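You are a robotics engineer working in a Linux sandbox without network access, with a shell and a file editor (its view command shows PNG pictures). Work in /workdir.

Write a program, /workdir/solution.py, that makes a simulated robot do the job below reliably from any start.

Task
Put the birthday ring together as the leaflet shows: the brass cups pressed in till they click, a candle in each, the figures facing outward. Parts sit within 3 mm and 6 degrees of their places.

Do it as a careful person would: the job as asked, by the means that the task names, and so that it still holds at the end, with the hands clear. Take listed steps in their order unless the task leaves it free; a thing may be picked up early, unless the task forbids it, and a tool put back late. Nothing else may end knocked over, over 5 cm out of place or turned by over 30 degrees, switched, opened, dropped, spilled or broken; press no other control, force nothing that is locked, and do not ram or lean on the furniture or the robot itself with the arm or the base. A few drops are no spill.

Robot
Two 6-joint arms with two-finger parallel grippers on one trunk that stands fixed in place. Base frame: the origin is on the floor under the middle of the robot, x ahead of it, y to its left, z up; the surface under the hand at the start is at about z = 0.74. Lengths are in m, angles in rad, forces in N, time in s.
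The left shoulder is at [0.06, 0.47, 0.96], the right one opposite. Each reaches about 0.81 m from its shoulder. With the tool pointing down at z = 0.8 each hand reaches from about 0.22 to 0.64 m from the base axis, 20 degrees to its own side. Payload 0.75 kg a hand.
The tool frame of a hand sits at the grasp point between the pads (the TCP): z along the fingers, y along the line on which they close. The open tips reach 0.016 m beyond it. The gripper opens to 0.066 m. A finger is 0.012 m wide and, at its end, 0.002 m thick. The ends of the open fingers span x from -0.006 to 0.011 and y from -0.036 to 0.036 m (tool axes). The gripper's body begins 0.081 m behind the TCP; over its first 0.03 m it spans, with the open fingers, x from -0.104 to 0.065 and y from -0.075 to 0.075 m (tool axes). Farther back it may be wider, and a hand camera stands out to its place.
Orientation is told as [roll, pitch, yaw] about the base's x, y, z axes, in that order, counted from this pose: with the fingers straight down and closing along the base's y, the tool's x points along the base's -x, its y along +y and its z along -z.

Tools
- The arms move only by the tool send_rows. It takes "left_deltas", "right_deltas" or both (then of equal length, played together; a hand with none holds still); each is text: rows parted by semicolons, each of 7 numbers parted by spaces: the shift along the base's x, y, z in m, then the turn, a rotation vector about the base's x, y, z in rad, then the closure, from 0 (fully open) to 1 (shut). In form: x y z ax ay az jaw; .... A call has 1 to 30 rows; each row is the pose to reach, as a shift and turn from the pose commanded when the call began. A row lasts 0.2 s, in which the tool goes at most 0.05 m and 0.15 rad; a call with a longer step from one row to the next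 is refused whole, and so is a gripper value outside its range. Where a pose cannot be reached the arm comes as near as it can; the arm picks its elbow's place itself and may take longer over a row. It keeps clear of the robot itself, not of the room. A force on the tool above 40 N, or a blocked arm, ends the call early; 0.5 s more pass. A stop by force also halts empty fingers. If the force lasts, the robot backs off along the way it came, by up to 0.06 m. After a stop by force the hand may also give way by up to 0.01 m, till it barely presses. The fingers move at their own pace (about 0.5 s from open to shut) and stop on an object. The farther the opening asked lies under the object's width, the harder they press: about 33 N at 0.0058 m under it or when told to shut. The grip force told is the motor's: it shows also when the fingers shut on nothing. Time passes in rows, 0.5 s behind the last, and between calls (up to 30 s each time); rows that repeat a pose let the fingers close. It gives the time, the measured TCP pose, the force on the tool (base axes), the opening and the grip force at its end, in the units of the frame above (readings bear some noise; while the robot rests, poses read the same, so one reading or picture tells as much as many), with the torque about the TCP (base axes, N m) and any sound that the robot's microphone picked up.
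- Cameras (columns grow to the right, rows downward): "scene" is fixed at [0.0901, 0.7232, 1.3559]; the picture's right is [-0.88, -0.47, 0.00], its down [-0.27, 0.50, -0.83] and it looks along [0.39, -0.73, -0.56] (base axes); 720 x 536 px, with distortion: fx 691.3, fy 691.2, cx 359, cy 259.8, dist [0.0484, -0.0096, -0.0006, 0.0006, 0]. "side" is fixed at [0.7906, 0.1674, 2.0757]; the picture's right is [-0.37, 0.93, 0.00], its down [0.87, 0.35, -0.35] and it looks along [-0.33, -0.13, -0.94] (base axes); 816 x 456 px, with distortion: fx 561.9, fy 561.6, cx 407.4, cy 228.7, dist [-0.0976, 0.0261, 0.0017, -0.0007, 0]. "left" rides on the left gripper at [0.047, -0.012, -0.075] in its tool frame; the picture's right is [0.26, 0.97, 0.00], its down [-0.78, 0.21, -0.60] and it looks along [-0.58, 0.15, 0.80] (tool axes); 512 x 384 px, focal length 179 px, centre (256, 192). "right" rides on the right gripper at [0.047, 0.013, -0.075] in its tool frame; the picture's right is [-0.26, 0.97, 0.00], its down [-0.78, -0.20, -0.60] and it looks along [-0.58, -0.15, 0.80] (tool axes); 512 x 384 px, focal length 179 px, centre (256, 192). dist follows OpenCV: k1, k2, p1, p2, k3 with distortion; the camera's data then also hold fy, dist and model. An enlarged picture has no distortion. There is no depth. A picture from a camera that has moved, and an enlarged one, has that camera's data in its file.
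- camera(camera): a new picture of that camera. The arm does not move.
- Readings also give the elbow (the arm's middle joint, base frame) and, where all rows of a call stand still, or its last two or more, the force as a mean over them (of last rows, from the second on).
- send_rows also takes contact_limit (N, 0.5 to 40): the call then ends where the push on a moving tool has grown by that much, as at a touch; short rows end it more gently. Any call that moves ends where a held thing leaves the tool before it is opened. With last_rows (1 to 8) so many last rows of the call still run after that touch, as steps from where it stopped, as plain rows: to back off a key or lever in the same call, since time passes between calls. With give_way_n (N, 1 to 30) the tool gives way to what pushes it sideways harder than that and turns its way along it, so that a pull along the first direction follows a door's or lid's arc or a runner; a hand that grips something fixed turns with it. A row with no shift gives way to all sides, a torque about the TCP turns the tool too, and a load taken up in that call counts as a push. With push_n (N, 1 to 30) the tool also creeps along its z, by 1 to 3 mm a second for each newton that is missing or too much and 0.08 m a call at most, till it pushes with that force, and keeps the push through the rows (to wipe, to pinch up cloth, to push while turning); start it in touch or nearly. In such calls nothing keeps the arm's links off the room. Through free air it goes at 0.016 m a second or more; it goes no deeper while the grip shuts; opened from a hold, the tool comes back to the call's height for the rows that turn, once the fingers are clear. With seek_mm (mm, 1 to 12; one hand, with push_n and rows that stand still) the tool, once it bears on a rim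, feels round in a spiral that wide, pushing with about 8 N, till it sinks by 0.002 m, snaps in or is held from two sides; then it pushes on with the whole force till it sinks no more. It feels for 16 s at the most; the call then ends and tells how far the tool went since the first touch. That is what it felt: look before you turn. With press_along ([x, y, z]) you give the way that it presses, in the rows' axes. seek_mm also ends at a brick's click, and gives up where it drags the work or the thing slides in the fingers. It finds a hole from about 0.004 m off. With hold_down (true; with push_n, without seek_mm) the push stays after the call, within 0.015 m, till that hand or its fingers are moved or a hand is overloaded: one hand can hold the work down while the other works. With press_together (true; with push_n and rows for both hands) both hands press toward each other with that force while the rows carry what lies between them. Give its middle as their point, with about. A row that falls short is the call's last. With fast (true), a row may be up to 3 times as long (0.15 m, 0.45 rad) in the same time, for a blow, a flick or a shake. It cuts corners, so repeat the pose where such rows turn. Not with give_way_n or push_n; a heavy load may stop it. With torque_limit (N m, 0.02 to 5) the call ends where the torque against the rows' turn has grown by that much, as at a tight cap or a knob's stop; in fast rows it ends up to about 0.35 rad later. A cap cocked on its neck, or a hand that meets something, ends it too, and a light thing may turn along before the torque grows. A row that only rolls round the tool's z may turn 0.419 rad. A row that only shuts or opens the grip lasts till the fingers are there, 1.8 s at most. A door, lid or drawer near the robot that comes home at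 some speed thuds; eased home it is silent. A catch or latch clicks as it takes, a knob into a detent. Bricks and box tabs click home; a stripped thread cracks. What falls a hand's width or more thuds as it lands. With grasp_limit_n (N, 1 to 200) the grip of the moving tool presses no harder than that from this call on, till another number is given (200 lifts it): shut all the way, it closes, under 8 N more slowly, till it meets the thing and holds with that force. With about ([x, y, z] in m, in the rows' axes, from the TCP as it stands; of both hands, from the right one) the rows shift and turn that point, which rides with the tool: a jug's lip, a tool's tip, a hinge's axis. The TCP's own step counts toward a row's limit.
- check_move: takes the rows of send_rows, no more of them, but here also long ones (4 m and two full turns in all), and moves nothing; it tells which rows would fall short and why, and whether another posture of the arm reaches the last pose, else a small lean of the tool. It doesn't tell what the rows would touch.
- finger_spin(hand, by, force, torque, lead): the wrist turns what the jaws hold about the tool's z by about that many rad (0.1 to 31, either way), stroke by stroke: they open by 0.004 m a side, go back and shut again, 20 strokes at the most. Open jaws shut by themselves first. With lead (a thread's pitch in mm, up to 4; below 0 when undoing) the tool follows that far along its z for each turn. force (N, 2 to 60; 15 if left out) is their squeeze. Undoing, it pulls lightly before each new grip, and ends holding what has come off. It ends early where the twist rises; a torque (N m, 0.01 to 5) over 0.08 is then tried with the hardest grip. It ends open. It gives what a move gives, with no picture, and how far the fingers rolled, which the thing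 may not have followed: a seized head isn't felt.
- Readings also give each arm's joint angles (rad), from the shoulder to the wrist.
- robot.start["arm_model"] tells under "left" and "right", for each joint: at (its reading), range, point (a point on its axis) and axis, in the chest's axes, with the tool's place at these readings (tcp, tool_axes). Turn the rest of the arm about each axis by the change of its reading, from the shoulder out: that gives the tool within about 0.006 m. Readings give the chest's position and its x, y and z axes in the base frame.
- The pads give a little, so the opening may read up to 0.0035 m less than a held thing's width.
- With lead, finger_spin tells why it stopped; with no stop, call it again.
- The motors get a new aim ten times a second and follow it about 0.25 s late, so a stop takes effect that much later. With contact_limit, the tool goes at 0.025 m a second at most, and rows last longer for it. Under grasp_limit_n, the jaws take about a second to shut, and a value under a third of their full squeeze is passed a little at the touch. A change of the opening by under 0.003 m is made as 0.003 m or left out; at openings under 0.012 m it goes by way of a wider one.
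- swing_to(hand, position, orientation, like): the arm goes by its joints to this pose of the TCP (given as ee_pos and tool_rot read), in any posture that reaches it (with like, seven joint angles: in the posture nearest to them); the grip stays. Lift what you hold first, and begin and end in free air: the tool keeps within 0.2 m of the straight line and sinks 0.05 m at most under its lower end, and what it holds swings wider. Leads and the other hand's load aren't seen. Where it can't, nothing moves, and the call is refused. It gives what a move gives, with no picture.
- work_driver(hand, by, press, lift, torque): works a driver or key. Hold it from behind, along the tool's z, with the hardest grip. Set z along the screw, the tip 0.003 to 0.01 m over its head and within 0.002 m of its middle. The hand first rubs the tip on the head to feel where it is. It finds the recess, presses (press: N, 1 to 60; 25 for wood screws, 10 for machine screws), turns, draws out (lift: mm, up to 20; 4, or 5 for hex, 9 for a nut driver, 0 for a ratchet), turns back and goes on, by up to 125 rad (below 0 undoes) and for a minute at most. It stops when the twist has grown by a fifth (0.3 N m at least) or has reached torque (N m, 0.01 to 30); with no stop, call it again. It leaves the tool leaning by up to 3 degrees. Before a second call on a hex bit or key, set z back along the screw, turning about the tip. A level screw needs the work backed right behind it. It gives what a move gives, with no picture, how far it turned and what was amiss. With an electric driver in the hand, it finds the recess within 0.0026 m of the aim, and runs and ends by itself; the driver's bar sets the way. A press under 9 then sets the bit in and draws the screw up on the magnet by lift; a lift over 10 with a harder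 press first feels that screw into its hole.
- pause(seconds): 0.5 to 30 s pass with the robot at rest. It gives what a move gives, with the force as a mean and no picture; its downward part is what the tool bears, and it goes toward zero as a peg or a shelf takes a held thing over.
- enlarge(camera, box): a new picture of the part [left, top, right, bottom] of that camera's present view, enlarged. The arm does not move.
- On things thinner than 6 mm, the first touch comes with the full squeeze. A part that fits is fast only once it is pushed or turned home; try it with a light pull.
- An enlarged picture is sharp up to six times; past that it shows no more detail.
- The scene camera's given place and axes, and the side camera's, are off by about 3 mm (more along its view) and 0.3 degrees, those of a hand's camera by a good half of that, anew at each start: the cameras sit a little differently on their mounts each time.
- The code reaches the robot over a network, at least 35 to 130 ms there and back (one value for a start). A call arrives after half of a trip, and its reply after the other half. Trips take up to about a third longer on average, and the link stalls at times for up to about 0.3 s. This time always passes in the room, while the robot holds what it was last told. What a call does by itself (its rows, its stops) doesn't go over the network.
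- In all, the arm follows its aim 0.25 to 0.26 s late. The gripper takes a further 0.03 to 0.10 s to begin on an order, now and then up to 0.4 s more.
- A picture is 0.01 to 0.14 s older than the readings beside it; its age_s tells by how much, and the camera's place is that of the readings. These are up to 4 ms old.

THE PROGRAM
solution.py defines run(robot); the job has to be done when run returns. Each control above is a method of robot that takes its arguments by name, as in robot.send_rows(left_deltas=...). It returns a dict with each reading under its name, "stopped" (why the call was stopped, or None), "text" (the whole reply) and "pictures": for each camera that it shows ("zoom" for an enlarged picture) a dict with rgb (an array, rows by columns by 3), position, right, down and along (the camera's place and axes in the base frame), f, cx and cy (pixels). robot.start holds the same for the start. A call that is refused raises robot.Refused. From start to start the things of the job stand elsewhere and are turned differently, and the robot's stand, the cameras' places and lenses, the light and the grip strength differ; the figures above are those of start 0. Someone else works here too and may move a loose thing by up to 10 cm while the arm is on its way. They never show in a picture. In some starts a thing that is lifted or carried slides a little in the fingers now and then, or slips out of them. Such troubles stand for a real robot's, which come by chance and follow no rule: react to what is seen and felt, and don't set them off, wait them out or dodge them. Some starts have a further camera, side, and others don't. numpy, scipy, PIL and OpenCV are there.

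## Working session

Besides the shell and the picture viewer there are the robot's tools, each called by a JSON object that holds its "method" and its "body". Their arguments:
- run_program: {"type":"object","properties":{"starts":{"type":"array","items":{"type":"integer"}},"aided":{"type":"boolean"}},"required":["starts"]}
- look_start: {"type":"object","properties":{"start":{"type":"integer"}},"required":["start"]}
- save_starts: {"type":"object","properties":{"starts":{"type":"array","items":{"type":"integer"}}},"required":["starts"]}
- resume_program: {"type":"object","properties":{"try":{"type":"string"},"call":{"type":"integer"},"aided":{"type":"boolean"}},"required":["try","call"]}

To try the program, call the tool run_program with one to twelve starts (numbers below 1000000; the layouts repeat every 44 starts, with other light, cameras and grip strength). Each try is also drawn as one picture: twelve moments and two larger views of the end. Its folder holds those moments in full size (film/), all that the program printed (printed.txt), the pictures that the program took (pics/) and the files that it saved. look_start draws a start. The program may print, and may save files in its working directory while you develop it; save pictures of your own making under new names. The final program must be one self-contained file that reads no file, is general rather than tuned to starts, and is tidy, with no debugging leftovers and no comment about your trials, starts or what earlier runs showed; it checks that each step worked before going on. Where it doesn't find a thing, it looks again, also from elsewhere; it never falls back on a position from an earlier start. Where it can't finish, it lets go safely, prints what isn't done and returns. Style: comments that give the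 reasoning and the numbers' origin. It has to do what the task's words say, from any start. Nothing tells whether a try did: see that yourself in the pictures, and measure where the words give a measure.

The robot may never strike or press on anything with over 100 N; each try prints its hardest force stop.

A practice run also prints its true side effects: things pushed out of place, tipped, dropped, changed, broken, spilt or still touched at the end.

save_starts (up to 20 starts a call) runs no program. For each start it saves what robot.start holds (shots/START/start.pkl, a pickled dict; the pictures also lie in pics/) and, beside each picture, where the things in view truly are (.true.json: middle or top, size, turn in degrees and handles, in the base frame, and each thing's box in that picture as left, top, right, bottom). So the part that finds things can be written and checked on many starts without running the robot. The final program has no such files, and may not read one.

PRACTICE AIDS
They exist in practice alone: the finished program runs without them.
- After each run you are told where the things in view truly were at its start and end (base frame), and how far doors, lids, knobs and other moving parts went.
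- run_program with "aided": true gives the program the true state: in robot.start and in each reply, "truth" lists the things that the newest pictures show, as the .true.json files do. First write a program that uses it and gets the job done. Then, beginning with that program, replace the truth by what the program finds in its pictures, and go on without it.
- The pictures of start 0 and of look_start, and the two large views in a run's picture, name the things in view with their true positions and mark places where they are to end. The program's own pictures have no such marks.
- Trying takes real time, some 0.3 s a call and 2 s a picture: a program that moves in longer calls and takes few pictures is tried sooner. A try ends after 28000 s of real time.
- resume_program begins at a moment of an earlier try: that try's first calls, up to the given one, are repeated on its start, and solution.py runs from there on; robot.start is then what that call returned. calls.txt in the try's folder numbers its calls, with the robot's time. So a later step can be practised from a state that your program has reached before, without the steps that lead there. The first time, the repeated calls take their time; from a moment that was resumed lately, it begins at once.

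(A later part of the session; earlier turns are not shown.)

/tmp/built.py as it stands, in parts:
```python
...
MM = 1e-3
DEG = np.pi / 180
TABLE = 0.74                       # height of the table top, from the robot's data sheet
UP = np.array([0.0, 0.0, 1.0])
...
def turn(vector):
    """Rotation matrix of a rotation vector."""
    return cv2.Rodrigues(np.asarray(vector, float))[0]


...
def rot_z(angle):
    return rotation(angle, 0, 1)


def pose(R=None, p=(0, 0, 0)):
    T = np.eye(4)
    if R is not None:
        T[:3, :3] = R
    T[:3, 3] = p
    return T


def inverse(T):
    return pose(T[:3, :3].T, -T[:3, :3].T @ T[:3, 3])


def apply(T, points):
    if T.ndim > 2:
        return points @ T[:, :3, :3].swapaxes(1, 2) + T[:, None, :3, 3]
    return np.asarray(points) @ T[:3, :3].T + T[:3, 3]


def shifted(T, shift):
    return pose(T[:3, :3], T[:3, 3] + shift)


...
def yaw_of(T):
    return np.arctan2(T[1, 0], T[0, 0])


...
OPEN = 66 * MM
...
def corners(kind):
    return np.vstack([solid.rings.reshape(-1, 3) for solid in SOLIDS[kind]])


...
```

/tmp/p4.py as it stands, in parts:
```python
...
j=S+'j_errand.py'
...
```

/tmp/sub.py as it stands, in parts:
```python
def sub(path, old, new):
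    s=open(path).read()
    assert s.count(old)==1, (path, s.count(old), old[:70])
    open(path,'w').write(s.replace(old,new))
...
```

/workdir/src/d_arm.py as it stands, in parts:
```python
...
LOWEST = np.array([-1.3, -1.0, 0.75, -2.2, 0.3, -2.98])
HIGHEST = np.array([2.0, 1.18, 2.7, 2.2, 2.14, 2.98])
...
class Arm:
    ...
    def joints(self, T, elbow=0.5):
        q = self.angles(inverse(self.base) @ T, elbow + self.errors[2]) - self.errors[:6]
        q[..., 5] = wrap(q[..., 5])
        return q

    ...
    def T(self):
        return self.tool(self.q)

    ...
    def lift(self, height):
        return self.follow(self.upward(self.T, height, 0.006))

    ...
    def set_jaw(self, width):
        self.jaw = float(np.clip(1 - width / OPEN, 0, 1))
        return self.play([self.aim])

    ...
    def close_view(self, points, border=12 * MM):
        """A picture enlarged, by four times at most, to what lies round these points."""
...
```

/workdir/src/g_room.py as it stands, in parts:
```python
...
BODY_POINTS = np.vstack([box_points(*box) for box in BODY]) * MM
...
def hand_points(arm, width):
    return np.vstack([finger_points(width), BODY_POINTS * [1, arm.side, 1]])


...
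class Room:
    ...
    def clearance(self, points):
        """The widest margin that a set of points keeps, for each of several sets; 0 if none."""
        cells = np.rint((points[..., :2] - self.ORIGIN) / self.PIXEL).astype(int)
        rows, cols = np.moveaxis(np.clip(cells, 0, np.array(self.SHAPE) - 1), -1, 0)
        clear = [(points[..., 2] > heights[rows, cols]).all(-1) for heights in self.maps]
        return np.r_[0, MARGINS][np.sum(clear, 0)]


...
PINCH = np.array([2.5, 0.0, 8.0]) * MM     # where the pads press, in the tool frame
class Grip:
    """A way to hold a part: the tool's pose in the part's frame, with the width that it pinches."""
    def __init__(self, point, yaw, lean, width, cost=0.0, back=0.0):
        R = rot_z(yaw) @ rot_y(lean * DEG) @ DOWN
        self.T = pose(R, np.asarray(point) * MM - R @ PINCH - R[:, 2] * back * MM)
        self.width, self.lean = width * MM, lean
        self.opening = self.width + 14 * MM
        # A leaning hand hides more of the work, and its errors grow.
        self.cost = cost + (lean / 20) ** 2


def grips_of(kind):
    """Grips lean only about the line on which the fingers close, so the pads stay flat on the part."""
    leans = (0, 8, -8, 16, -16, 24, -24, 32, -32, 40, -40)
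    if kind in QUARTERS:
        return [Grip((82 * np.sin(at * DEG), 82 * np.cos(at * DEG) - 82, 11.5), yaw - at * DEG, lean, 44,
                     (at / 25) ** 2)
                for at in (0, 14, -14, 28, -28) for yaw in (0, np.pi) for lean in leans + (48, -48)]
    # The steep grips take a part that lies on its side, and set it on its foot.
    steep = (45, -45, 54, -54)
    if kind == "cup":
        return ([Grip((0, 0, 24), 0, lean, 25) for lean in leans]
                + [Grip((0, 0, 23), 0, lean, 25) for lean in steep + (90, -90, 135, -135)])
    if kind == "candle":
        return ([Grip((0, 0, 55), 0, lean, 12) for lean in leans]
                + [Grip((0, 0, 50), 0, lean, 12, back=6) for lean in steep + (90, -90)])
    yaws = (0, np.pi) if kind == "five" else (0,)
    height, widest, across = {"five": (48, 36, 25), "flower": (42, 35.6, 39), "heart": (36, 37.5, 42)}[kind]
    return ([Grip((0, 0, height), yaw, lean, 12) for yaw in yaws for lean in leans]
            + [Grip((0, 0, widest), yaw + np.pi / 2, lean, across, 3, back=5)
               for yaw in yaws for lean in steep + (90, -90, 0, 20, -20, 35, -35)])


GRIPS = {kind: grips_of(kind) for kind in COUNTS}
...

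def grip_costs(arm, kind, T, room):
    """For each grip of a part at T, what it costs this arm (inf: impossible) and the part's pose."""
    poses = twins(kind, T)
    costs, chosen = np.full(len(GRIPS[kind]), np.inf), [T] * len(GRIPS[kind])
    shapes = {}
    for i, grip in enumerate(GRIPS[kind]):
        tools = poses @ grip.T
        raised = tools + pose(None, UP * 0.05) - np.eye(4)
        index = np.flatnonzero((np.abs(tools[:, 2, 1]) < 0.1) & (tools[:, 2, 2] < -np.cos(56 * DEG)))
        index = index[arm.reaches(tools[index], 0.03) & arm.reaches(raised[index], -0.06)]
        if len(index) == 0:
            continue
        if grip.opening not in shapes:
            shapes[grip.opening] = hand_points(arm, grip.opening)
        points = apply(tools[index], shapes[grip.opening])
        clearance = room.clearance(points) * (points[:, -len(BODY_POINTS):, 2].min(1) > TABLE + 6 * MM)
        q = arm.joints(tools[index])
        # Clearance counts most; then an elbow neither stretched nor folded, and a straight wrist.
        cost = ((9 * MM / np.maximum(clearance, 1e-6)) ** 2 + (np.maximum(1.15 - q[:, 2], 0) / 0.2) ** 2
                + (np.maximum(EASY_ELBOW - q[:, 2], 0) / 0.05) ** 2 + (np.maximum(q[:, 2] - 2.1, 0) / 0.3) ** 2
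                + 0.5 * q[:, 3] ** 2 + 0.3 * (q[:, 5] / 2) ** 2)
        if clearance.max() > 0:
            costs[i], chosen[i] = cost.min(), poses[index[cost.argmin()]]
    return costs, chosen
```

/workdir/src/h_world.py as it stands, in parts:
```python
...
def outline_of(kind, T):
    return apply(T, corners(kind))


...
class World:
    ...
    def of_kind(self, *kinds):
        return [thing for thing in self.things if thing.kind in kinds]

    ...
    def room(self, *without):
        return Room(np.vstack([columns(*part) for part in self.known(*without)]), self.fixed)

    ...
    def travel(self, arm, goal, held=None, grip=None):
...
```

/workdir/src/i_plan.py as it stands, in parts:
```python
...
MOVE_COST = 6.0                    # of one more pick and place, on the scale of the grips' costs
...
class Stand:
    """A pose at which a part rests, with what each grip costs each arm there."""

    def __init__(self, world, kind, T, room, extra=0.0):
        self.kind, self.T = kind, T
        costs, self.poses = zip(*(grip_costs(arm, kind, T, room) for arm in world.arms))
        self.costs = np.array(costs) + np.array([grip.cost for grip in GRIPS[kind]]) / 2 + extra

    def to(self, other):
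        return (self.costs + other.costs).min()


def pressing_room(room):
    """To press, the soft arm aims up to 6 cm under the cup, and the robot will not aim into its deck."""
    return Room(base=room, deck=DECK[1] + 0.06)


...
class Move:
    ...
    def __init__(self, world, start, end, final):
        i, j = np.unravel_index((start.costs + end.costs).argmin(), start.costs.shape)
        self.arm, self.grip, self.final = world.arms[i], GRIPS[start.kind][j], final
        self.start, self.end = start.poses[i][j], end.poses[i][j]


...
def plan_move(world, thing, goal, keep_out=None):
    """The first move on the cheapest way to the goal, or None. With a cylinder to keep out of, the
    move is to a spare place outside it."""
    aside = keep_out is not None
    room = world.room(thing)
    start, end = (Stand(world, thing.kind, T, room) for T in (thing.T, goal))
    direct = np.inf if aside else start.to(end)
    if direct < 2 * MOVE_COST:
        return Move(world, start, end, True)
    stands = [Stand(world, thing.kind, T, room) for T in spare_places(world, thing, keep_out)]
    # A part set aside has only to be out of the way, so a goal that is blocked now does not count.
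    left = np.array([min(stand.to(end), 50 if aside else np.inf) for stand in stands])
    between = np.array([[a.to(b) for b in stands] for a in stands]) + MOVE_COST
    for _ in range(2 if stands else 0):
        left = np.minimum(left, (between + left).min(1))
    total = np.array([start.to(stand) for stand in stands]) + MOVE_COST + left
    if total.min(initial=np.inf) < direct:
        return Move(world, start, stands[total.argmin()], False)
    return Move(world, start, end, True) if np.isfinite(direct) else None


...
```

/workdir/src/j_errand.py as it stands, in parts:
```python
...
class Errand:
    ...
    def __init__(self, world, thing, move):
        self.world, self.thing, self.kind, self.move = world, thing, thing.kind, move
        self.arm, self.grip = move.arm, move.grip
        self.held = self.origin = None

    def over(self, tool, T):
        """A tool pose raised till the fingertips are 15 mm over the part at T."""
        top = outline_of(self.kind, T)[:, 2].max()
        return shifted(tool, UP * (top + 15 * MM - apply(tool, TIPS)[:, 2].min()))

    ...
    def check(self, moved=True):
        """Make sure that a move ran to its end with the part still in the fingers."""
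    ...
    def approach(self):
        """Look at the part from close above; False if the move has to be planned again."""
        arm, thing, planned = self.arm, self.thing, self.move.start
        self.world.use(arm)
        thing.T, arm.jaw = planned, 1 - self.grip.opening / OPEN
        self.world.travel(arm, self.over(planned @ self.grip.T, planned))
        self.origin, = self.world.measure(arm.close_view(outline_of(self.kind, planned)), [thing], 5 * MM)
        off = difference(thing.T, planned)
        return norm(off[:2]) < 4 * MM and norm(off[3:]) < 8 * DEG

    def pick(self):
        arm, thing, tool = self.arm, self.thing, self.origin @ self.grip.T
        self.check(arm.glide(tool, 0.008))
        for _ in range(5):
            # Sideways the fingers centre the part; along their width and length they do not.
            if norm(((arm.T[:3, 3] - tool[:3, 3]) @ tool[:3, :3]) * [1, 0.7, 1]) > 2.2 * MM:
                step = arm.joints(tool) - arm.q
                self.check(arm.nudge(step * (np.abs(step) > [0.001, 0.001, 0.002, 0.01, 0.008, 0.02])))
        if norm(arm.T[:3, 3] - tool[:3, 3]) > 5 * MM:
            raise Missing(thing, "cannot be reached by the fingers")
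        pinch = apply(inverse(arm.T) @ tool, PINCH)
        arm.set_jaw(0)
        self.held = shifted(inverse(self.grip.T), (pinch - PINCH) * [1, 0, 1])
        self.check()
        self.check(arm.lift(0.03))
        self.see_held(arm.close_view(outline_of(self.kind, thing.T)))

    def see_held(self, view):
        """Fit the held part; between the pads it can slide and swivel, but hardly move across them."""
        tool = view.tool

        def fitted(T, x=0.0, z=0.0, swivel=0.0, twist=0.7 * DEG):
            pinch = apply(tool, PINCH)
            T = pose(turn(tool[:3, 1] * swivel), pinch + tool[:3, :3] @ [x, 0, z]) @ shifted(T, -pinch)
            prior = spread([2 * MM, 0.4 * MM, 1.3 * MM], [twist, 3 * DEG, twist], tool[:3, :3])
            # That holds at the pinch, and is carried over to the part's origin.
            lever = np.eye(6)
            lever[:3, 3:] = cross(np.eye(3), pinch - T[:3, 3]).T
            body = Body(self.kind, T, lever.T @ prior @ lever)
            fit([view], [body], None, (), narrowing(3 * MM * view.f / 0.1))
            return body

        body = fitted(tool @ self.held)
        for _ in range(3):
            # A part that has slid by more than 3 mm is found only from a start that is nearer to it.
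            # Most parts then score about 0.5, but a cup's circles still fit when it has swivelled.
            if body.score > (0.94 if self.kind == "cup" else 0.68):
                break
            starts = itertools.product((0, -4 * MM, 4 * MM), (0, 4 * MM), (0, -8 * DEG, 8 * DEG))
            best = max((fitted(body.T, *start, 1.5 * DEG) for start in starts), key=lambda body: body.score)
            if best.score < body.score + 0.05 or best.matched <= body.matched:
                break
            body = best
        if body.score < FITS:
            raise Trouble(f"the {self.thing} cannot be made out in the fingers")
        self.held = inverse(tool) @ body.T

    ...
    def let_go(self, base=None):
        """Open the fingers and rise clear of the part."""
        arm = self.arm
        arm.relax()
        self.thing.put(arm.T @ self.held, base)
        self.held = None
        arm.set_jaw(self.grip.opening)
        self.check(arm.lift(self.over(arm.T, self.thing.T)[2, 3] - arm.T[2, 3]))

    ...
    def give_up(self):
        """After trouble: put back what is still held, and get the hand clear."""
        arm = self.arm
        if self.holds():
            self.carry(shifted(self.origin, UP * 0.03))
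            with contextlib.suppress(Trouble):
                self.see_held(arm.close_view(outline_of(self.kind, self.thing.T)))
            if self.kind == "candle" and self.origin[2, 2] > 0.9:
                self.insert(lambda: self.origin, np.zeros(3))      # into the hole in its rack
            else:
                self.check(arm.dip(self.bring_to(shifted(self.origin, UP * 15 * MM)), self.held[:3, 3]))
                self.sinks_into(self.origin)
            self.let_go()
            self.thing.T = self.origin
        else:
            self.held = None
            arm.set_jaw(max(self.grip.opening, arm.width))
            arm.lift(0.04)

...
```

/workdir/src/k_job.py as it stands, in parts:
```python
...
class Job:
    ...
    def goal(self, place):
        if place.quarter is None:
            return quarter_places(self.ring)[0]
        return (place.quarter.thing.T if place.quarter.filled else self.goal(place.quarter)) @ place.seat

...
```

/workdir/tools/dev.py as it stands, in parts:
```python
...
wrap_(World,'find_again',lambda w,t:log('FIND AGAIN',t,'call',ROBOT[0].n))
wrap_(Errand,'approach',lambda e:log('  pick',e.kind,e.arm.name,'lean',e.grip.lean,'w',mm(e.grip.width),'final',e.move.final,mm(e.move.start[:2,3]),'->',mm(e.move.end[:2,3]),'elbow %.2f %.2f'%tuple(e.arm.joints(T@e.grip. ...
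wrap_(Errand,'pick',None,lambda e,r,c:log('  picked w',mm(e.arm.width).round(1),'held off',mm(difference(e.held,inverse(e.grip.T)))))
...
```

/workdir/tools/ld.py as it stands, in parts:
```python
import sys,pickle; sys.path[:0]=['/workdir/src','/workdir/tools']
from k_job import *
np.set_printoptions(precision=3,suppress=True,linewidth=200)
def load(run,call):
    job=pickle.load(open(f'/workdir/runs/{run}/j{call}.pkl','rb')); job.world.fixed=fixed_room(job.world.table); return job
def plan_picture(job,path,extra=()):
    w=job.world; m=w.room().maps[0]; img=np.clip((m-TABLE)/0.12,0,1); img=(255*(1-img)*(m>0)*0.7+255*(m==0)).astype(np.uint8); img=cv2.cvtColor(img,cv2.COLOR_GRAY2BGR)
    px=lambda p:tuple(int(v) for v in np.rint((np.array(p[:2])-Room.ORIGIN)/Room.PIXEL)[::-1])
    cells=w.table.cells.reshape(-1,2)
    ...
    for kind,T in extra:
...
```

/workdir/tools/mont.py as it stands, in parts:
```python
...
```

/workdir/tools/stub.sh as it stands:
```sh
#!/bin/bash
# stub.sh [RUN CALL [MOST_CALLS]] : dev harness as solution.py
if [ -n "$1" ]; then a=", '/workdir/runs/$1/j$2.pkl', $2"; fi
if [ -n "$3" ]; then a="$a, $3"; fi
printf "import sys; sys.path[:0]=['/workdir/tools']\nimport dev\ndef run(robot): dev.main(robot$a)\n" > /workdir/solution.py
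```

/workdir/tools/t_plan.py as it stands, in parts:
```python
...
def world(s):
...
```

```bash
cd /workdir/tools; cat > /tmp/t1.py <<'E'
import sys; sys.path[:0]=['/workdir/tools']
from ld import *
import g_room
for run,call,kind in (('036_start10',585,'heart'),('036_start16',539,'five')):
    job=load(run,call); w=job.world; th=w.of_kind(kind)[0]; room=w.room(th)
    print(run,th.T[:3,3],yaw_of(th.T)/DEG, 'leaflet', w.table.leaflet[:3,3])
    plan_picture(job,f'/tmp/p_{kind}.png',[(kind,th.T)])
    h={'five':48,'heart':36}[kind]
    for tw in (0,14,-14,28,-28):
        gs=[Grip((0,0,h),yaw,lean,12) for yaw in ((0,np.pi) if kind=='five' else (0,)) for lean in (0,16,-16,24,-24,32,-32,40,-40,47,-47,54,-54)]
        for g in gs: g.opening+=42*MM*abs(np.sin(tw*DEG))
        g_room.GRIPS[kind]=gs
        out=[]
        for a in w.arms:
            c,ps=grip_costs(a,kind,th.T@pose(rot_z(tw*DEG)),room)
            out+=[(a.name[0],g.lean,round(float(x),1),round(float(a.joints(p@g.T)[2]),2)) for g,x,p in zip(gs,c,ps) if np.isfinite(x)]
        print(tw,sorted(out,key=lambda o:o[2])[:5])
E
python3 /tmp/t1.py; rm -f /tmp/m.png; python3 mont.py /tmp/m.png 2 700 /tmp/p_heart.png /tmp/p_five.png
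```

```text
036_start10 [ 0.724 -0.271  0.74 ] 147.97307787397412 leaflet [ 0.634 -0.025  0.74 ]
0 []
14 []
-14 []
28 []
-28 []
036_start16 [ 0.537 -0.015  0.74 ] 46.040930488631645 leaflet [0.666 0.041 0.74 ]
0 []
14 []
-14 [('r', 24, 7.9, 0.84), ('r', -24, 44.3, 0.79)]
28 []
-28 [('r', 40, 3.8, 1.13), ('r', -47, 3.9, 1.21), ('r', 32, 4.5, 0.97), ('r', -40, 9.3, 1.11), ('r', 47, 9.8, 1.23)]
```

View /tmp/m.png

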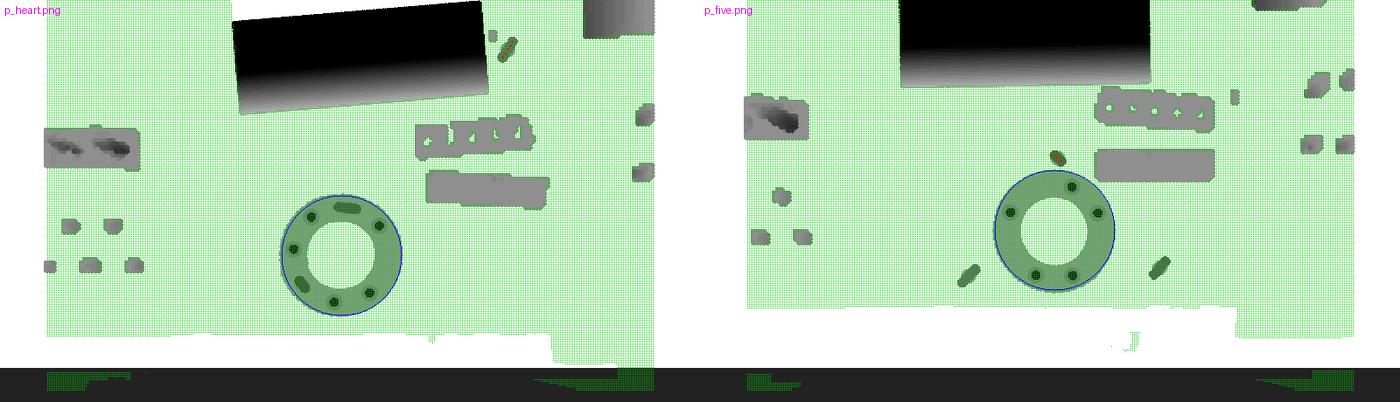

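```bash
cd /workdir/tools; cat > /tmp/t2.py <<'E'
import sys; sys.path[:0]=['/workdir/tools']
from ld import *
job=load('036_start10',585); w=job.world; th=w.of_kind('heart')[0]; room=w.room(th); a=w.arms[0]
print(a.errors[:6])
for name,base,wd,h,back in (('face',0,12,36,0),('edge',90,42,37.5,5),('edge0',90,42,37.5,0)):
  for tw in (-42,-28,-14,0,14,28,42):
    out=[]
    for flip in (0,180):
      for lean in (-70,-62,-54,-47,-40,40,47,54,62,70):
        g=Grip((0,0,h),(base+flip+tw)*DEG,lean,wd,back=back)
        op=min(g.opening+(42*MM*abs(np.sin(tw*DEG)) if wd==12 else 0),OPEN)
        T=th.T@g.T; q=a.joints(T); P=apply(T,hand_points(a,op))
        c=room.clearance(P[None])[0]
        ok=((q>=LOWEST-[0,0,.1,0,0,0])&(q<=HIGHEST)).all()
        if ok and c>0: out.append((lean,'el %.2f'%q[2],'pitch %.2f roll %.2f'%(q[4],q[3]),'c',c*1000,'low %.0f'%((P[-len(BODY_POINTS):,2].min()-TABLE)*1000)))
    if out: print(name,tw,*out,sep='\n    ')
E
python3 /tmp/t2.py
```

```text
[-0.002 -0.003  0.004  0.018 -0.035 -0.053]
edge
    -28
    (40, 'el 0.97', 'pitch 0.53 roll 0.37', 'c', np.float64(3.0), 'low 48')
    (47, 'el 1.11', 'pitch 0.36 roll 0.72', 'c', np.float64(5.0), 'low 29')
    (62, 'el 1.28', 'pitch 0.37 roll 2.16', 'c', np.float64(8.0), 'low -11')
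    (-62, 'el 1.27', 'pitch 0.37 roll 2.13', 'c', np.float64(5.0), 'low 18')
    (-47, 'el 1.09', 'pitch 0.37 roll 0.68', 'c', np.float64(5.0), 'low 44')
    (-40, 'el 0.94', 'pitch 0.55 roll 0.35', 'c', np.float64(1.5), 'low 56')
edge
    -14
    (40, 'el 0.84', 'pitch 0.72 roll 0.57', 'c', np.float64(8.0), 'low 48')
    (47, 'el 0.97', 'pitch 0.60 roll 0.86', 'c', np.float64(12.0), 'low 29')
    (54, 'el 1.07', 'pitch 0.55 roll 1.22', 'c', np.float64(12.0), 'low 10')
    (62, 'el 1.14', 'pitch 0.59 roll 1.63', 'c', np.float64(12.0), 'low -11')
    (70, 'el 1.17', 'pitch 0.69 roll 1.92', 'c', np.float64(12.0), 'low -31')
    (-70, 'el 1.16', 'pitch 0.69 roll 1.91', 'c', np.float64(12.0), 'low 5')
    (-62, 'el 1.13', 'pitch 0.59 roll 1.61', 'c', np.float64(12.0), 'low 18')
    (-54, 'el 1.05', 'pitch 0.56 roll 1.20', 'c', np.float64(12.0), 'low 32')
    (-47, 'el 0.95', 'pitch 0.61 roll 0.84', 'c', np.float64(12.0), 'low 44')
    (-40, 'el 0.80', 'pitch 0.74 roll 0.55', 'c', np.float64(8.0), 'low 56')
edge
    0
    (54, 'el 0.80', 'pitch 0.85 roll 1.06', 'c', np.float64(12.0), 'low 10')
    (-54, 'el 0.79', 'pitch 0.86 roll 1.04', 'c', np.float64(12.0), 'low 32')
edge0
    -28
    (47, 'el 1.08', 'pitch 0.36 roll 0.70', 'c', np.float64(3.0), 'low 25')
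    (62, 'el 1.25', 'pitch 0.37 roll 2.14', 'c', np.float64(5.0), 'low -13')
    (-62, 'el 1.24', 'pitch 0.36 roll 2.11', 'c', np.float64(5.0), 'low 16')
    (-47, 'el 1.06', 'pitch 0.37 roll 0.66', 'c', np.float64(1.5), 'low 41')
edge0
    -14
    (40, 'el 0.81', 'pitch 0.73 roll 0.56', 'c', np.float64(8.0), 'low 44')
    (47, 'el 0.95', 'pitch 0.60 roll 0.85', 'c', np.float64(8.0), 'low 25')
    (54, 'el 1.04', 'pitch 0.55 roll 1.21', 'c', np.float64(8.0), 'low 7')
    (62, 'el 1.11', 'pitch 0.58 roll 1.61', 'c', np.float64(8.0), 'low -13')
    (70, 'el 1.14', 'pitch 0.68 roll 1.91', 'c', np.float64(8.0), 'low -33')
    (-70, 'el 1.14', 'pitch 0.68 roll 1.90', 'c', np.float64(8.0), 'low 3')
    (-62, 'el 1.10', 'pitch 0.58 roll 1.59', 'c', np.float64(8.0), 'low 16')
    (-54, 'el 1.02', 'pitch 0.56 roll 1.18', 'c', np.float64(8.0), 'low 29')
    (-47, 'el 0.92', 'pitch 0.61 roll 0.82', 'c', np.float64(8.0), 'low 41')
    (-40, 'el 0.77', 'pitch 0.75 roll 0.54', 'c', np.float64(8.0), 'low 52')
```

```bash
cd /workdir/tools; grep -n -A12 "STEP call 585" ../runs/036_start10/log.txt | cut -c1-200; cat > /tmp/t3.py <<'E'
import sys,time; sys.path[:0]=['/workdir/tools']
from ld import *
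for call in (585,648,709,770):
    job=load('036_start10',call); w=job.world; th=w.of_kind('heart')[0]; room=w.room(th); a=w.arms[0]
    s=Stand(w,'heart',th.T,room); print(th.T[:2,3],yaw_of(th.T)/DEG,s.costs.min())
    t=time.time(); m=plan_move(w,th,job.goal(job.places[-1])); print(m and (m.grip.lean,m.end[:2,3]),time.time()-t)
E
python3 /tmp/t3.py
```

```text
249:STEP call 585 t 903 a heart in the red quarter ring [370.8  13.6] -119
250-PRINT Looking again, since no hand can bring the heart to its place.
251-   find blue 18 [88 84 0.442,-0.028]
252-   find green 18 [90 81 0.411,0.086] [48 25 0.452,0.028]
253-   find yellow 18 [90 84 0.299,0.056]
254-   find red 18 [94 87 0.330,-0.058]
255-   find heart 18 [90 75 0.726,-0.271] [66 16 0.770,-0.250 L]
256-SURVEY heart 0.726,-0.271 y148
257-STEP call 648 t 1004 a heart in the red quarter ring [370.   12.3] -119
258-PRINT Looking again, since no hand can bring the heart to its place.
259-   find blue 18 [90 90 0.442,-0.028] [48 13 0.400,-0.081]
260-   find green 18 [89 81 0.411,0.086] [61 8 0.794,-0.460]
261-   find yellow 18 [91 84 0.300,0.057]
[ 0.724 -0.271] 147.97307787397412 inf
None 1.00584077835083
[ 0.726 -0.271] 147.85061657200671 inf
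None 0.9211478233337402
[ 0.725 -0.272] 147.98626033979014 inf
None 0.9420857429504395
[ 0.725 -0.271] 147.71207329583248 inf
None 0.9454934597015381
```

```bash
cd /workdir/tools; cat > /tmp/t3.py <<'E'
import sys,time; sys.path[:0]=['/workdir/tools']
from ld import *
job=load('036_start10',585); w=job.world; th=w.of_kind('heart')[0]; room=w.room(th); a=w.arms[0]
for tw in (0,-7,-14):
  for flip,lean in ((0,54),(180,-54),(0,47),(180,-47),(180,-62)):
    g=Grip((0,0,37.5),(90+flip+tw)*DEG,lean,42,back=5); T=th.T@g.T; print(tw,lean,a.joints(T),a.joints(shifted(T,UP*.05)))
s=pickle.load(open('/workdir/shots/0/start.pkl','rb')); m=s['arm_model']['right']; print([j['range'] for j in (m['joints'] if 'joints' in m else [])] or m.keys())
E
python3 /tmp/t3.py
```

```text
0 54 [0.094 1.176 0.802 1.056 0.852 1.632] [0.094 1.074 0.833 1.001 0.887 1.715]
0 -54 [ 0.098  1.176  0.787  1.044  0.856 -1.489] [ 0.098  1.076  0.814  0.988  0.893 -1.405]
0 47 [0.116 1.189 0.703 0.827 0.899 1.852] [0.116 1.096 0.717 0.781 0.952 1.926]
0 -47 [ 0.121  1.195  0.678  0.814  0.909 -1.267] [ 0.121  1.104  0.688  0.768  0.964 -1.193]
0 -62 [ 0.075  1.186  0.858  1.302  0.858 -1.732] [ 0.075  1.076  0.904  1.246  0.876 -1.649]
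-7 54 [0.118 1.102 0.957 1.137 0.697 1.61 ] [0.119 1.    0.982 1.052 0.731 1.719]
-7 -54 [ 0.122  1.102  0.942  1.119  0.701 -1.507] [ 0.122  1.002  0.965  1.035  0.736 -1.398]
-7 47 [0.138 1.111 0.863 0.853 0.743 1.888] [0.139 1.018 0.874 0.785 0.797 1.979]
-7 -47 [ 0.143  1.116  0.84   0.836  0.752 -1.228] [ 0.143  1.025  0.848  0.77   0.808 -1.138]
-7 -62 [ 0.102  1.113  1.014  1.438  0.716 -1.818] [ 0.102  1.004  1.053  1.354  0.726 -1.709]
-14 54 [0.148 1.049 1.069 1.224 0.553 1.596] [0.148 0.947 1.092 1.099 0.583 1.741]
-14 -54 [ 0.151  1.049  1.053  1.198  0.556 -1.514] [ 0.151  0.948  1.074  1.074  0.588 -1.37 ]
-14 47 [0.165 1.058 0.974 0.859 0.602 1.958] [0.165 0.963 0.984 0.767 0.658 2.07 ]
-14 -47 [ 0.168  1.062  0.952  0.836  0.611 -1.154] [ 0.169  0.969  0.959  0.746  0.67  -1.045]
-14 -62 [ 0.133  1.061  1.128  1.607  0.586 -1.919] [ 0.134  0.95   1.164  1.486  0.586 -1.778]
dict_keys(['at', 'range', 'point', 'axis', 'slides', 'tcp', 'tool_axes'])
```

```bash
cd /workdir; cat tools/sub.py; cat > /tmp/e1.py <<'E'
import sys; sys.path[:0]=['/workdir/tools']
from sub import *
G='/workdir/src/g_room.py'; I='/workdir/src/i_plan.py'; J='/workdir/src/j_errand.py'; K='/workdir/src/k_job.py'
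sub(G,'''        self.width, self.lean = width * MM, lean
        self.opening = self.width + 14 * MM
        # A leaning hand hides more of the work, and its errors grow.
        self.cost = cost + (lean / 20) ** 2
''','''        self.width, self.lean = width * MM, lean
        # A leaning hand hides more of the work, and its errors grow.
        self.cost = cost + (lean / 20) ** 2

    def opening(self, skew=0.0):
        """7 mm to spare on each side, and more for the ends of a part that stands askew."""
        return min(self.width + (14 + 42 * abs(np.sin(skew))) * MM, OPEN)

    def tool(self, T, skew=0.0):
        """The tool's poses for a part at the poses T, turned by skew about the upright through the pinch."""
        tools = T @ self.T
        turned = pose(rot_z(skew)) @ tools
        turned[..., :3, 3] += ((tools - turned) @ np.r_[PINCH, 1])[..., :3]
        return turned
''')
sub(G,'''    return ([Grip((0, 0, height), yaw, lean, 12) for yaw in yaws for lean in leans]
''','''    return ([Grip((0, 0, height), yaw, lean, 12) for yaw in yaws for lean in leans + (48, -48)]
''')
sub(G,'def grip_costs(arm, kind, T, room):','def grip_costs(arm, kind, T, room, skew=0.0):')
sub(G,'''        tools = poses @ grip.T
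        raised''','''        tools, opening = grip.tool(poses, skew), grip.opening(skew)
        raised''')
sub(G,'''        if len(index) == 0:
            continue
        if grip.opening not in shapes:
            shapes[grip.opening] = hand_points(arm, grip.opening)
        points = apply(tools[index], shapes[grip.opening])
''','''        # Pads turn a plate's faces from far askew; a thick part they would turn onto its corners.
        if len(index) == 0 or abs(skew) > np.arctan(12 * MM / grip.width):
            continue
        if opening not in shapes:
            shapes[opening] = hand_points(arm, opening)
        points = apply(tools[index], shapes[opening])
''')
sub(I,'''    def __init__(self, world, kind, T, room, extra=0.0):
        self.kind, self.T = kind, T
        costs, self.poses = zip(*(grip_costs(arm, kind, T, room) for arm in world.arms))
''','''    def __init__(self, world, kind, T, room, extra=0.0, skew=0.0):
        self.kind, self.T, self.skew = kind, T, skew
        costs, self.poses = zip(*(grip_costs(arm, kind, T, room, skew) for arm in world.arms))
''')
sub(I,'''def pressing_room(room):''','''def picking_stand(world, thing, room):
    """The stand of a loose part. One that is hard to get at is taken askew and set down nearer:
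    each degree of skew brings a leaning hand's wrist up to 3 mm closer to its shoulder."""
    best = Stand(world, thing.kind, thing.T, room)
    for skew in (7, -7, 14, -14, 25, -25):
        extra = MOVE_COST * (0.7 + (skew / 20) ** 2)
        if best.costs.min() > extra + 2:
            stand = Stand(world, thing.kind, thing.T, room, extra, skew * DEG)
            best = min(best, stand, key=lambda stand: stand.costs.min())
    return best


def pressing_room(room):''')
sub(I,'''        self.start, self.end = start.poses[i][j], end.poses[i][j]
''','''        self.start, self.end, self.skew = start.poses[i][j], end.poses[i][j], start.skew
''')
sub(I,'''    start, end = (Stand(world, thing.kind, T, room) for T in (thing.T, goal))
    direct = np.inf if aside else start.to(end)
''','''    start, end = picking_stand(world, thing, room), Stand(world, thing.kind, goal, room)
    direct = np.inf if aside or start.skew else start.to(end)
''')
sub(J,'''        self.arm, self.grip = move.arm, move.grip
        self.held''','''        self.arm, self.grip, self.opening = move.arm, move.grip, move.grip.opening(move.skew)
        self.held''')
sub(J,'''        thing.T, arm.jaw = planned, 1 - self.grip.opening / OPEN
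        self.world.travel(arm, self.over(planned @ self.grip.T, planned))
''','''        thing.T, arm.jaw = planned, 1 - self.opening / OPEN
        self.world.travel(arm, self.over(self.grip.tool(planned, self.move.skew), planned))
''')
sub(J,"self.arm, self.thing, self.origin @ self.grip.T","self.arm, self.thing, self.grip.tool(self.origin, self.move.skew)")
sub(J,'''        self.check(arm.lift(0.03))
        self.see_held(arm.close_view(outline_of(self.kind, thing.T)))

    def see_held(self, view):
        """Fit the held part; between the pads it can slide and swivel, but hardly move across them."""
''','''        self.check(arm.lift(0.03))
        self.see_held(arm.close_view(outline_of(self.kind, thing.T)), self.move.skew)

    def see_held(self, view, skew=0.0):
        """Fit the held part; between the pads it can slide and swivel, but hardly move across them.
        Friction may have kept a part that was taken askew from turning all the way."""
''')
sub(J,'''        body = fitted(tool @ self.held)
        for _ in range(3):''','''        turned = (tool @ inverse(self.grip.tool(tool @ self.held, angle)) @ tool @ self.held
                  for angle in {0, skew / 2, skew})
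        body = max((fitted(T, twist=0.7 * DEG + abs(skew) / 4) for T in turned), key=lambda body: body.score)
        for _ in range(3):''')
sub(J,"        arm.set_jaw(self.grip.opening)\n","        arm.set_jaw(self.opening)\n")
sub(J,"max(self.grip.opening, arm.width)","max(self.opening, arm.width)")
E
python3 /tmp/e1.py; grep -n "opening" src/*.py tools/dev.py | grep -v ndimage
```

```text
def sub(path, old, new):
    s=open(path).read()
    assert s.count(old)==1, (path, s.count(old), old[:70])
    open(path,'w').write(s.replace(old,new))
def between(path, start, end, new):
    s=open(path).read()
    assert s.count(start)==1, (path, s.count(start), start[:70])
    a=s.index(start); b=s.index(end,a+1) if end else len(s)
    open(path,'w').write(s[:a]+new+s[b:])
src/b_shapes.py:109:# the opening. They were fitted to the fingers' silhouettes in the hand cameras' pictures.
src/g_room.py:98:    def opening(self, skew=0.0):
src/g_room.py:151:        tools, opening = grip.tool(poses, skew), grip.opening(skew)
src/g_room.py:158:        if opening not in shapes:
src/g_room.py:159:            shapes[opening] = hand_points(arm, opening)
src/g_room.py:160:        points = apply(tools[index], shapes[opening])
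src/j_errand.py:21:        self.arm, self.grip, self.opening = move.arm, move.grip, move.grip.opening(move.skew)
src/j_errand.py:30:        # The pads give, so the opening reads up to 3.5 mm under the part's width.
src/j_errand.py:46:        thing.T, arm.jaw = planned, 1 - self.opening / OPEN
src/j_errand.py:136:        arm.set_jaw(self.opening)
src/j_errand.py:259:            arm.set_jaw(max(self.opening, arm.width))
```

```bash
cd /workdir; cat > /tmp/e2.py <<'E'
import sys; sys.path[:0]=['/workdir/tools']
from sub import *
G='/workdir/src/g_room.py'; J='/workdir/src/j_errand.py'; D='/workdir/tools/dev.py'
sub(J,'''        turned = (tool @ inverse(self.grip.tool(tool @ self.held, angle)) @ tool @ self.held
                  for angle in {0, skew / 2, skew})
        body = max((fitted(T, twist=0.7 * DEG + abs(skew) / 4) for T in turned), key=lambda body: body.score)
''','''        body = max((fitted(tool @ self.held, twist=0.7 * DEG + abs(skew) / 4, yaw=-angle)
                    for angle in {0, skew / 2, skew}), key=lambda body: body.score)
''')
sub(J,'''swivel=0.0, twist=0.7 * DEG):
            pinch = apply(tool, PINCH)
            T = pose(turn(tool[:3, 1] * swivel), pinch''','''swivel=0.0, twist=0.7 * DEG, yaw=0.0):
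            pinch = apply(tool, PINCH)
            T = pose(turn(tool[:3, 1] * swivel + UP * yaw), pinch''')
sub(G,"        # Pads turn a plate's faces from far askew; a thick part they would turn onto its corners.\n",
"        # The pads are 12 mm wide, so the wider the part, the less askew they can take it.\n")
sub(D,"'final',e.move.final,","'final',e.move.final,'SKEW %.0f'%(e.move.skew/DEG)*bool(e.move.skew),")
E
python3 /tmp/e2.py; cd tools; cat > /tmp/t3.py <<'E'
import sys,time; sys.path[:0]=['/workdir/tools']
from ld import *
for run,call,kind,pi in (('036_start10',585,'heart',-1),('036_start16',539,'five',-3)):
    job=load(run,call); w=job.world; th=w.of_kind(kind)[0]
    t=time.time(); m=plan_move(w,th,job.goal(job.places[pi])); print(m and (m.arm.name,m.grip.lean,m.grip.width,m.skew/DEG,m.end[:2,3],m.arm.joints(m.grip.tool(m.start,m.skew)),m.arm.joints(m.end@m.grip.T)),time.time()-t)
E
python3 /tmp/t3.py; cd ..; tools/stub.sh 036_start10 585
```

```text
('right', 54, 0.042, -7.0, array([ 0.29, -0.13]), array([0.118, 1.104, 0.954, 1.135, 0.699, 1.612]), array([0.555, 0.722, 1.805, 0.991, 1.221, 0.705])) 1.0989418029785156
('right', 24, 0.012, -14.0, array([ 0.32, -0.13]), array([ 0.783,  1.025,  0.836, -0.108,  0.899, -2.831]), array([ 1.103,  0.604,  1.671, -0.446,  1.079, -0.958])) 1.2599830627441406
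```

{"method": "resume_program", "body": {"try": "036_start10", "call": 585, "aided": true}}

```text
start 10: the program ran to its end; ended at 972 s after 45 calls; force stops 0; side effects: none; picture: runs/041_start10/film.png
truly, at the start (base frame, m): ring quarter middle [0.518, 0.095, 0.749], turned -62.0 degrees; ring quarter middle [0.534, 0.281, 0.749], turned 5.0 degrees; ring quarter middle [0.342, 0.025, 0.749], turned 150.0 degrees; ring quarter middle [0.372, 0.257, 0.749], turned -57.0 degrees; birthday candle middle [0.559, -0.135, 0.785], turned -175.0 degrees; birthday candle middle [0.562, -0.174, 0.785], turned -175.0 degrees; birthday candle middle [0.566, -0.212, 0.785], turned -175.0 degrees; birthday candle middle [0.569, -0.251, 0.785], turned -175.0 degrees; birthday candle middle [0.573, -0.29, 0.785], turned -175.0 degrees; heart figure middle [0.722, -0.274, 0.764], turned 148.0 degrees; flower figure middle [0.39, -0.278, 0.749], turned -83.0 degrees; five figure middle [0.362, -0.141, 0.771], turned 3.0 degrees; brass candle cup middle [0.486, -0.064, 0.752], turned 70.0 degrees; brass candle cup middle [0.287, -0.144, 0.752], turned 169.0 degrees; brass candle cup middle [0.33, -0.284, 0.752], turned 152.0 degrees; brass candle cup middle [0.252, -0.273, 0.752], turned 73.0 degrees
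truly, at the end (base frame, m): ring quarter middle [0.431, -0.024, 0.749], turned -119.0 degrees; ring quarter middle [0.404, 0.078, 0.749], turned -31.0 degrees; ring quarter middle [0.303, 0.051, 0.749], turned 61.0 degrees; ring quarter middle [0.33, -0.05, 0.749], turned 149.0 degrees; birthday candle middle [0.417, -0.052, 0.798], turned -178.0 degrees; birthday candle middle [0.432, 0.064, 0.798], turned -92.0 degrees; birthday candle middle [0.378, 0.096, 0.798], turned -91.0 degrees; birthday candle middle [0.286, 0.025, 0.798], turned 174.0 degrees; birthday candle middle [0.302, -0.036, 0.798], turned -134.0 degrees; heart figure middle [0.356, -0.069, 0.771], turned 172.0 degrees; flower figure middle [0.448, 0.002, 0.775], turned 83.0 degrees; five figure middle [0.317, 0.08, 0.778], turned -142.0 degrees; brass candle cup middle [0.417, -0.053, 0.761], turned -167.0 degrees; brass candle cup middle [0.432, 0.064, 0.761], turned -67.0 degrees; brass candle cup middle [0.302, -0.036, 0.761], turned -143.0 degrees; brass candle cup middle [0.286, 0.025, 0.761], turned -165.0 degrees
undone 0
```

```bash
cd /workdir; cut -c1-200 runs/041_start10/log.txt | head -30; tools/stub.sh
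```

```text
STEP call 585 t 0 a heart in the red quarter ring [370.8  13.6] -119
  pick heart right lean 54 w 42.0 final False SKEW -7 [ 723.9 -271.1] -> [ 290. -130.] elbow 0.80 1.80 
   fit o1 heart 0.98/169 [ 1.8 -0.3  0.   0.3  0.  -0. ]
   fit o2 heart 0.91/148 [-3.4  1.  -2.4 55.2 56.4 37.2]
  picked w 39.0 held off [-3.2 -3.3  0.9 82.   5.9 43.3]
   fit o3 heart 0.92/153 [-0.   0.1 -0.7 -4.3 -0.6  2.3]
   sink 1 calls, to seat 3.1 went [-0.9  0.2 -2.9  5.   4.4  0.4] F [-10.4, -7.4, 16.1]
   fit o4 heart 0.95/170 [ 0.6 -1.4  0.   0.2  0.3  7.2]
STEP call 603 t 932 a heart in the red quarter ring [370.8  13.6] -119
  pick heart right lean 0 w 12.0 final True  [ 290. -131.] -> [360.5 -66.4] elbow 1.83 1.35 
   fit o5 heart 0.96/159 [-0.7 -1.3  0.   0.1 -0.2 -1.5]
   fit o6 heart 0.99/78 [  1.    0.5   0.4   4.5 -13.2   3.4]
  picked w 11.0 held off [ -1.2  -0.3   1.2   6.2 -12.5  -3.4]
   fit o7 red 0.97/118 [-1.  -1.5  0.  -0.   0.1 -1.1]
   fit o8 heart 0.99/79 [-0.4 -0.1  0.1 -3.7  7.   1.3]
   dip 3 calls [ 0.  -0.6 -3.2 -4.7  3.   5.8] F [-1.9, -2.8, 4.6]
   sink 2 calls, to seat 6.8 went [ 0.3  0.4 -7.3 -0.1 -0.2  1.8] F [-4.6, -7.3, 15.7]
   fit o9 red 1.00/99 [-0.4  0.1  0.  -0.   0.  -3.8] heart 0.98/105 [  0.5   0.3  -0.9   5.1 -14.   -1.7]
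  misfit a heart in the red quarter 1.5 mm 1.5 deg
LOOK OVER call 624
   fit o10 blue 0.98/111 [ 0.6 -0.1 -0.  -0.  -0.   1.5] green 0.96/116 [ -0.5   0.6   0.    0.1   0.1 -15.4]
  misfit the green quarter 1.2 mm 0.8 deg
   fit o11 green 0.98/169 [  0.7   0.2   0.    0.    0.1 -12.3] yellow 0.97/118 [-0.2 -0.2  0.   0.   0.   1.8]
  misfit the yellow quarter 0.6 mm 1.6 deg
   fit o12 yellow 0.88/145 [ 0.1  0.3 -0.   0.   0.1 -1.8] red 0.95/88 [-0.  -0.4  0.   0.  -0.   5.7]
  misfit the red quarter 0.9 mm 1.3 deg
   fit o13 blue 0.97/107 [-0.6 -0.1  0.  -0.  -0.  -1.8] candle 0.77/26 [-0.3  0.3 -0.1 -5.6 -4.6 -0.1]
  misfit a candle in the blue quarter 0.5 mm 0.9 deg
   fit o14 green 0.97/168 [ 0.4 -0.   0.  -0.1 -0.  -3. ] candle 0.89/44 [-0.1 -0.1 -0.3 -2.2  0.6 -0.9]
  misfit a candle in the green quarter 0.5 mm 0.8 deg
```

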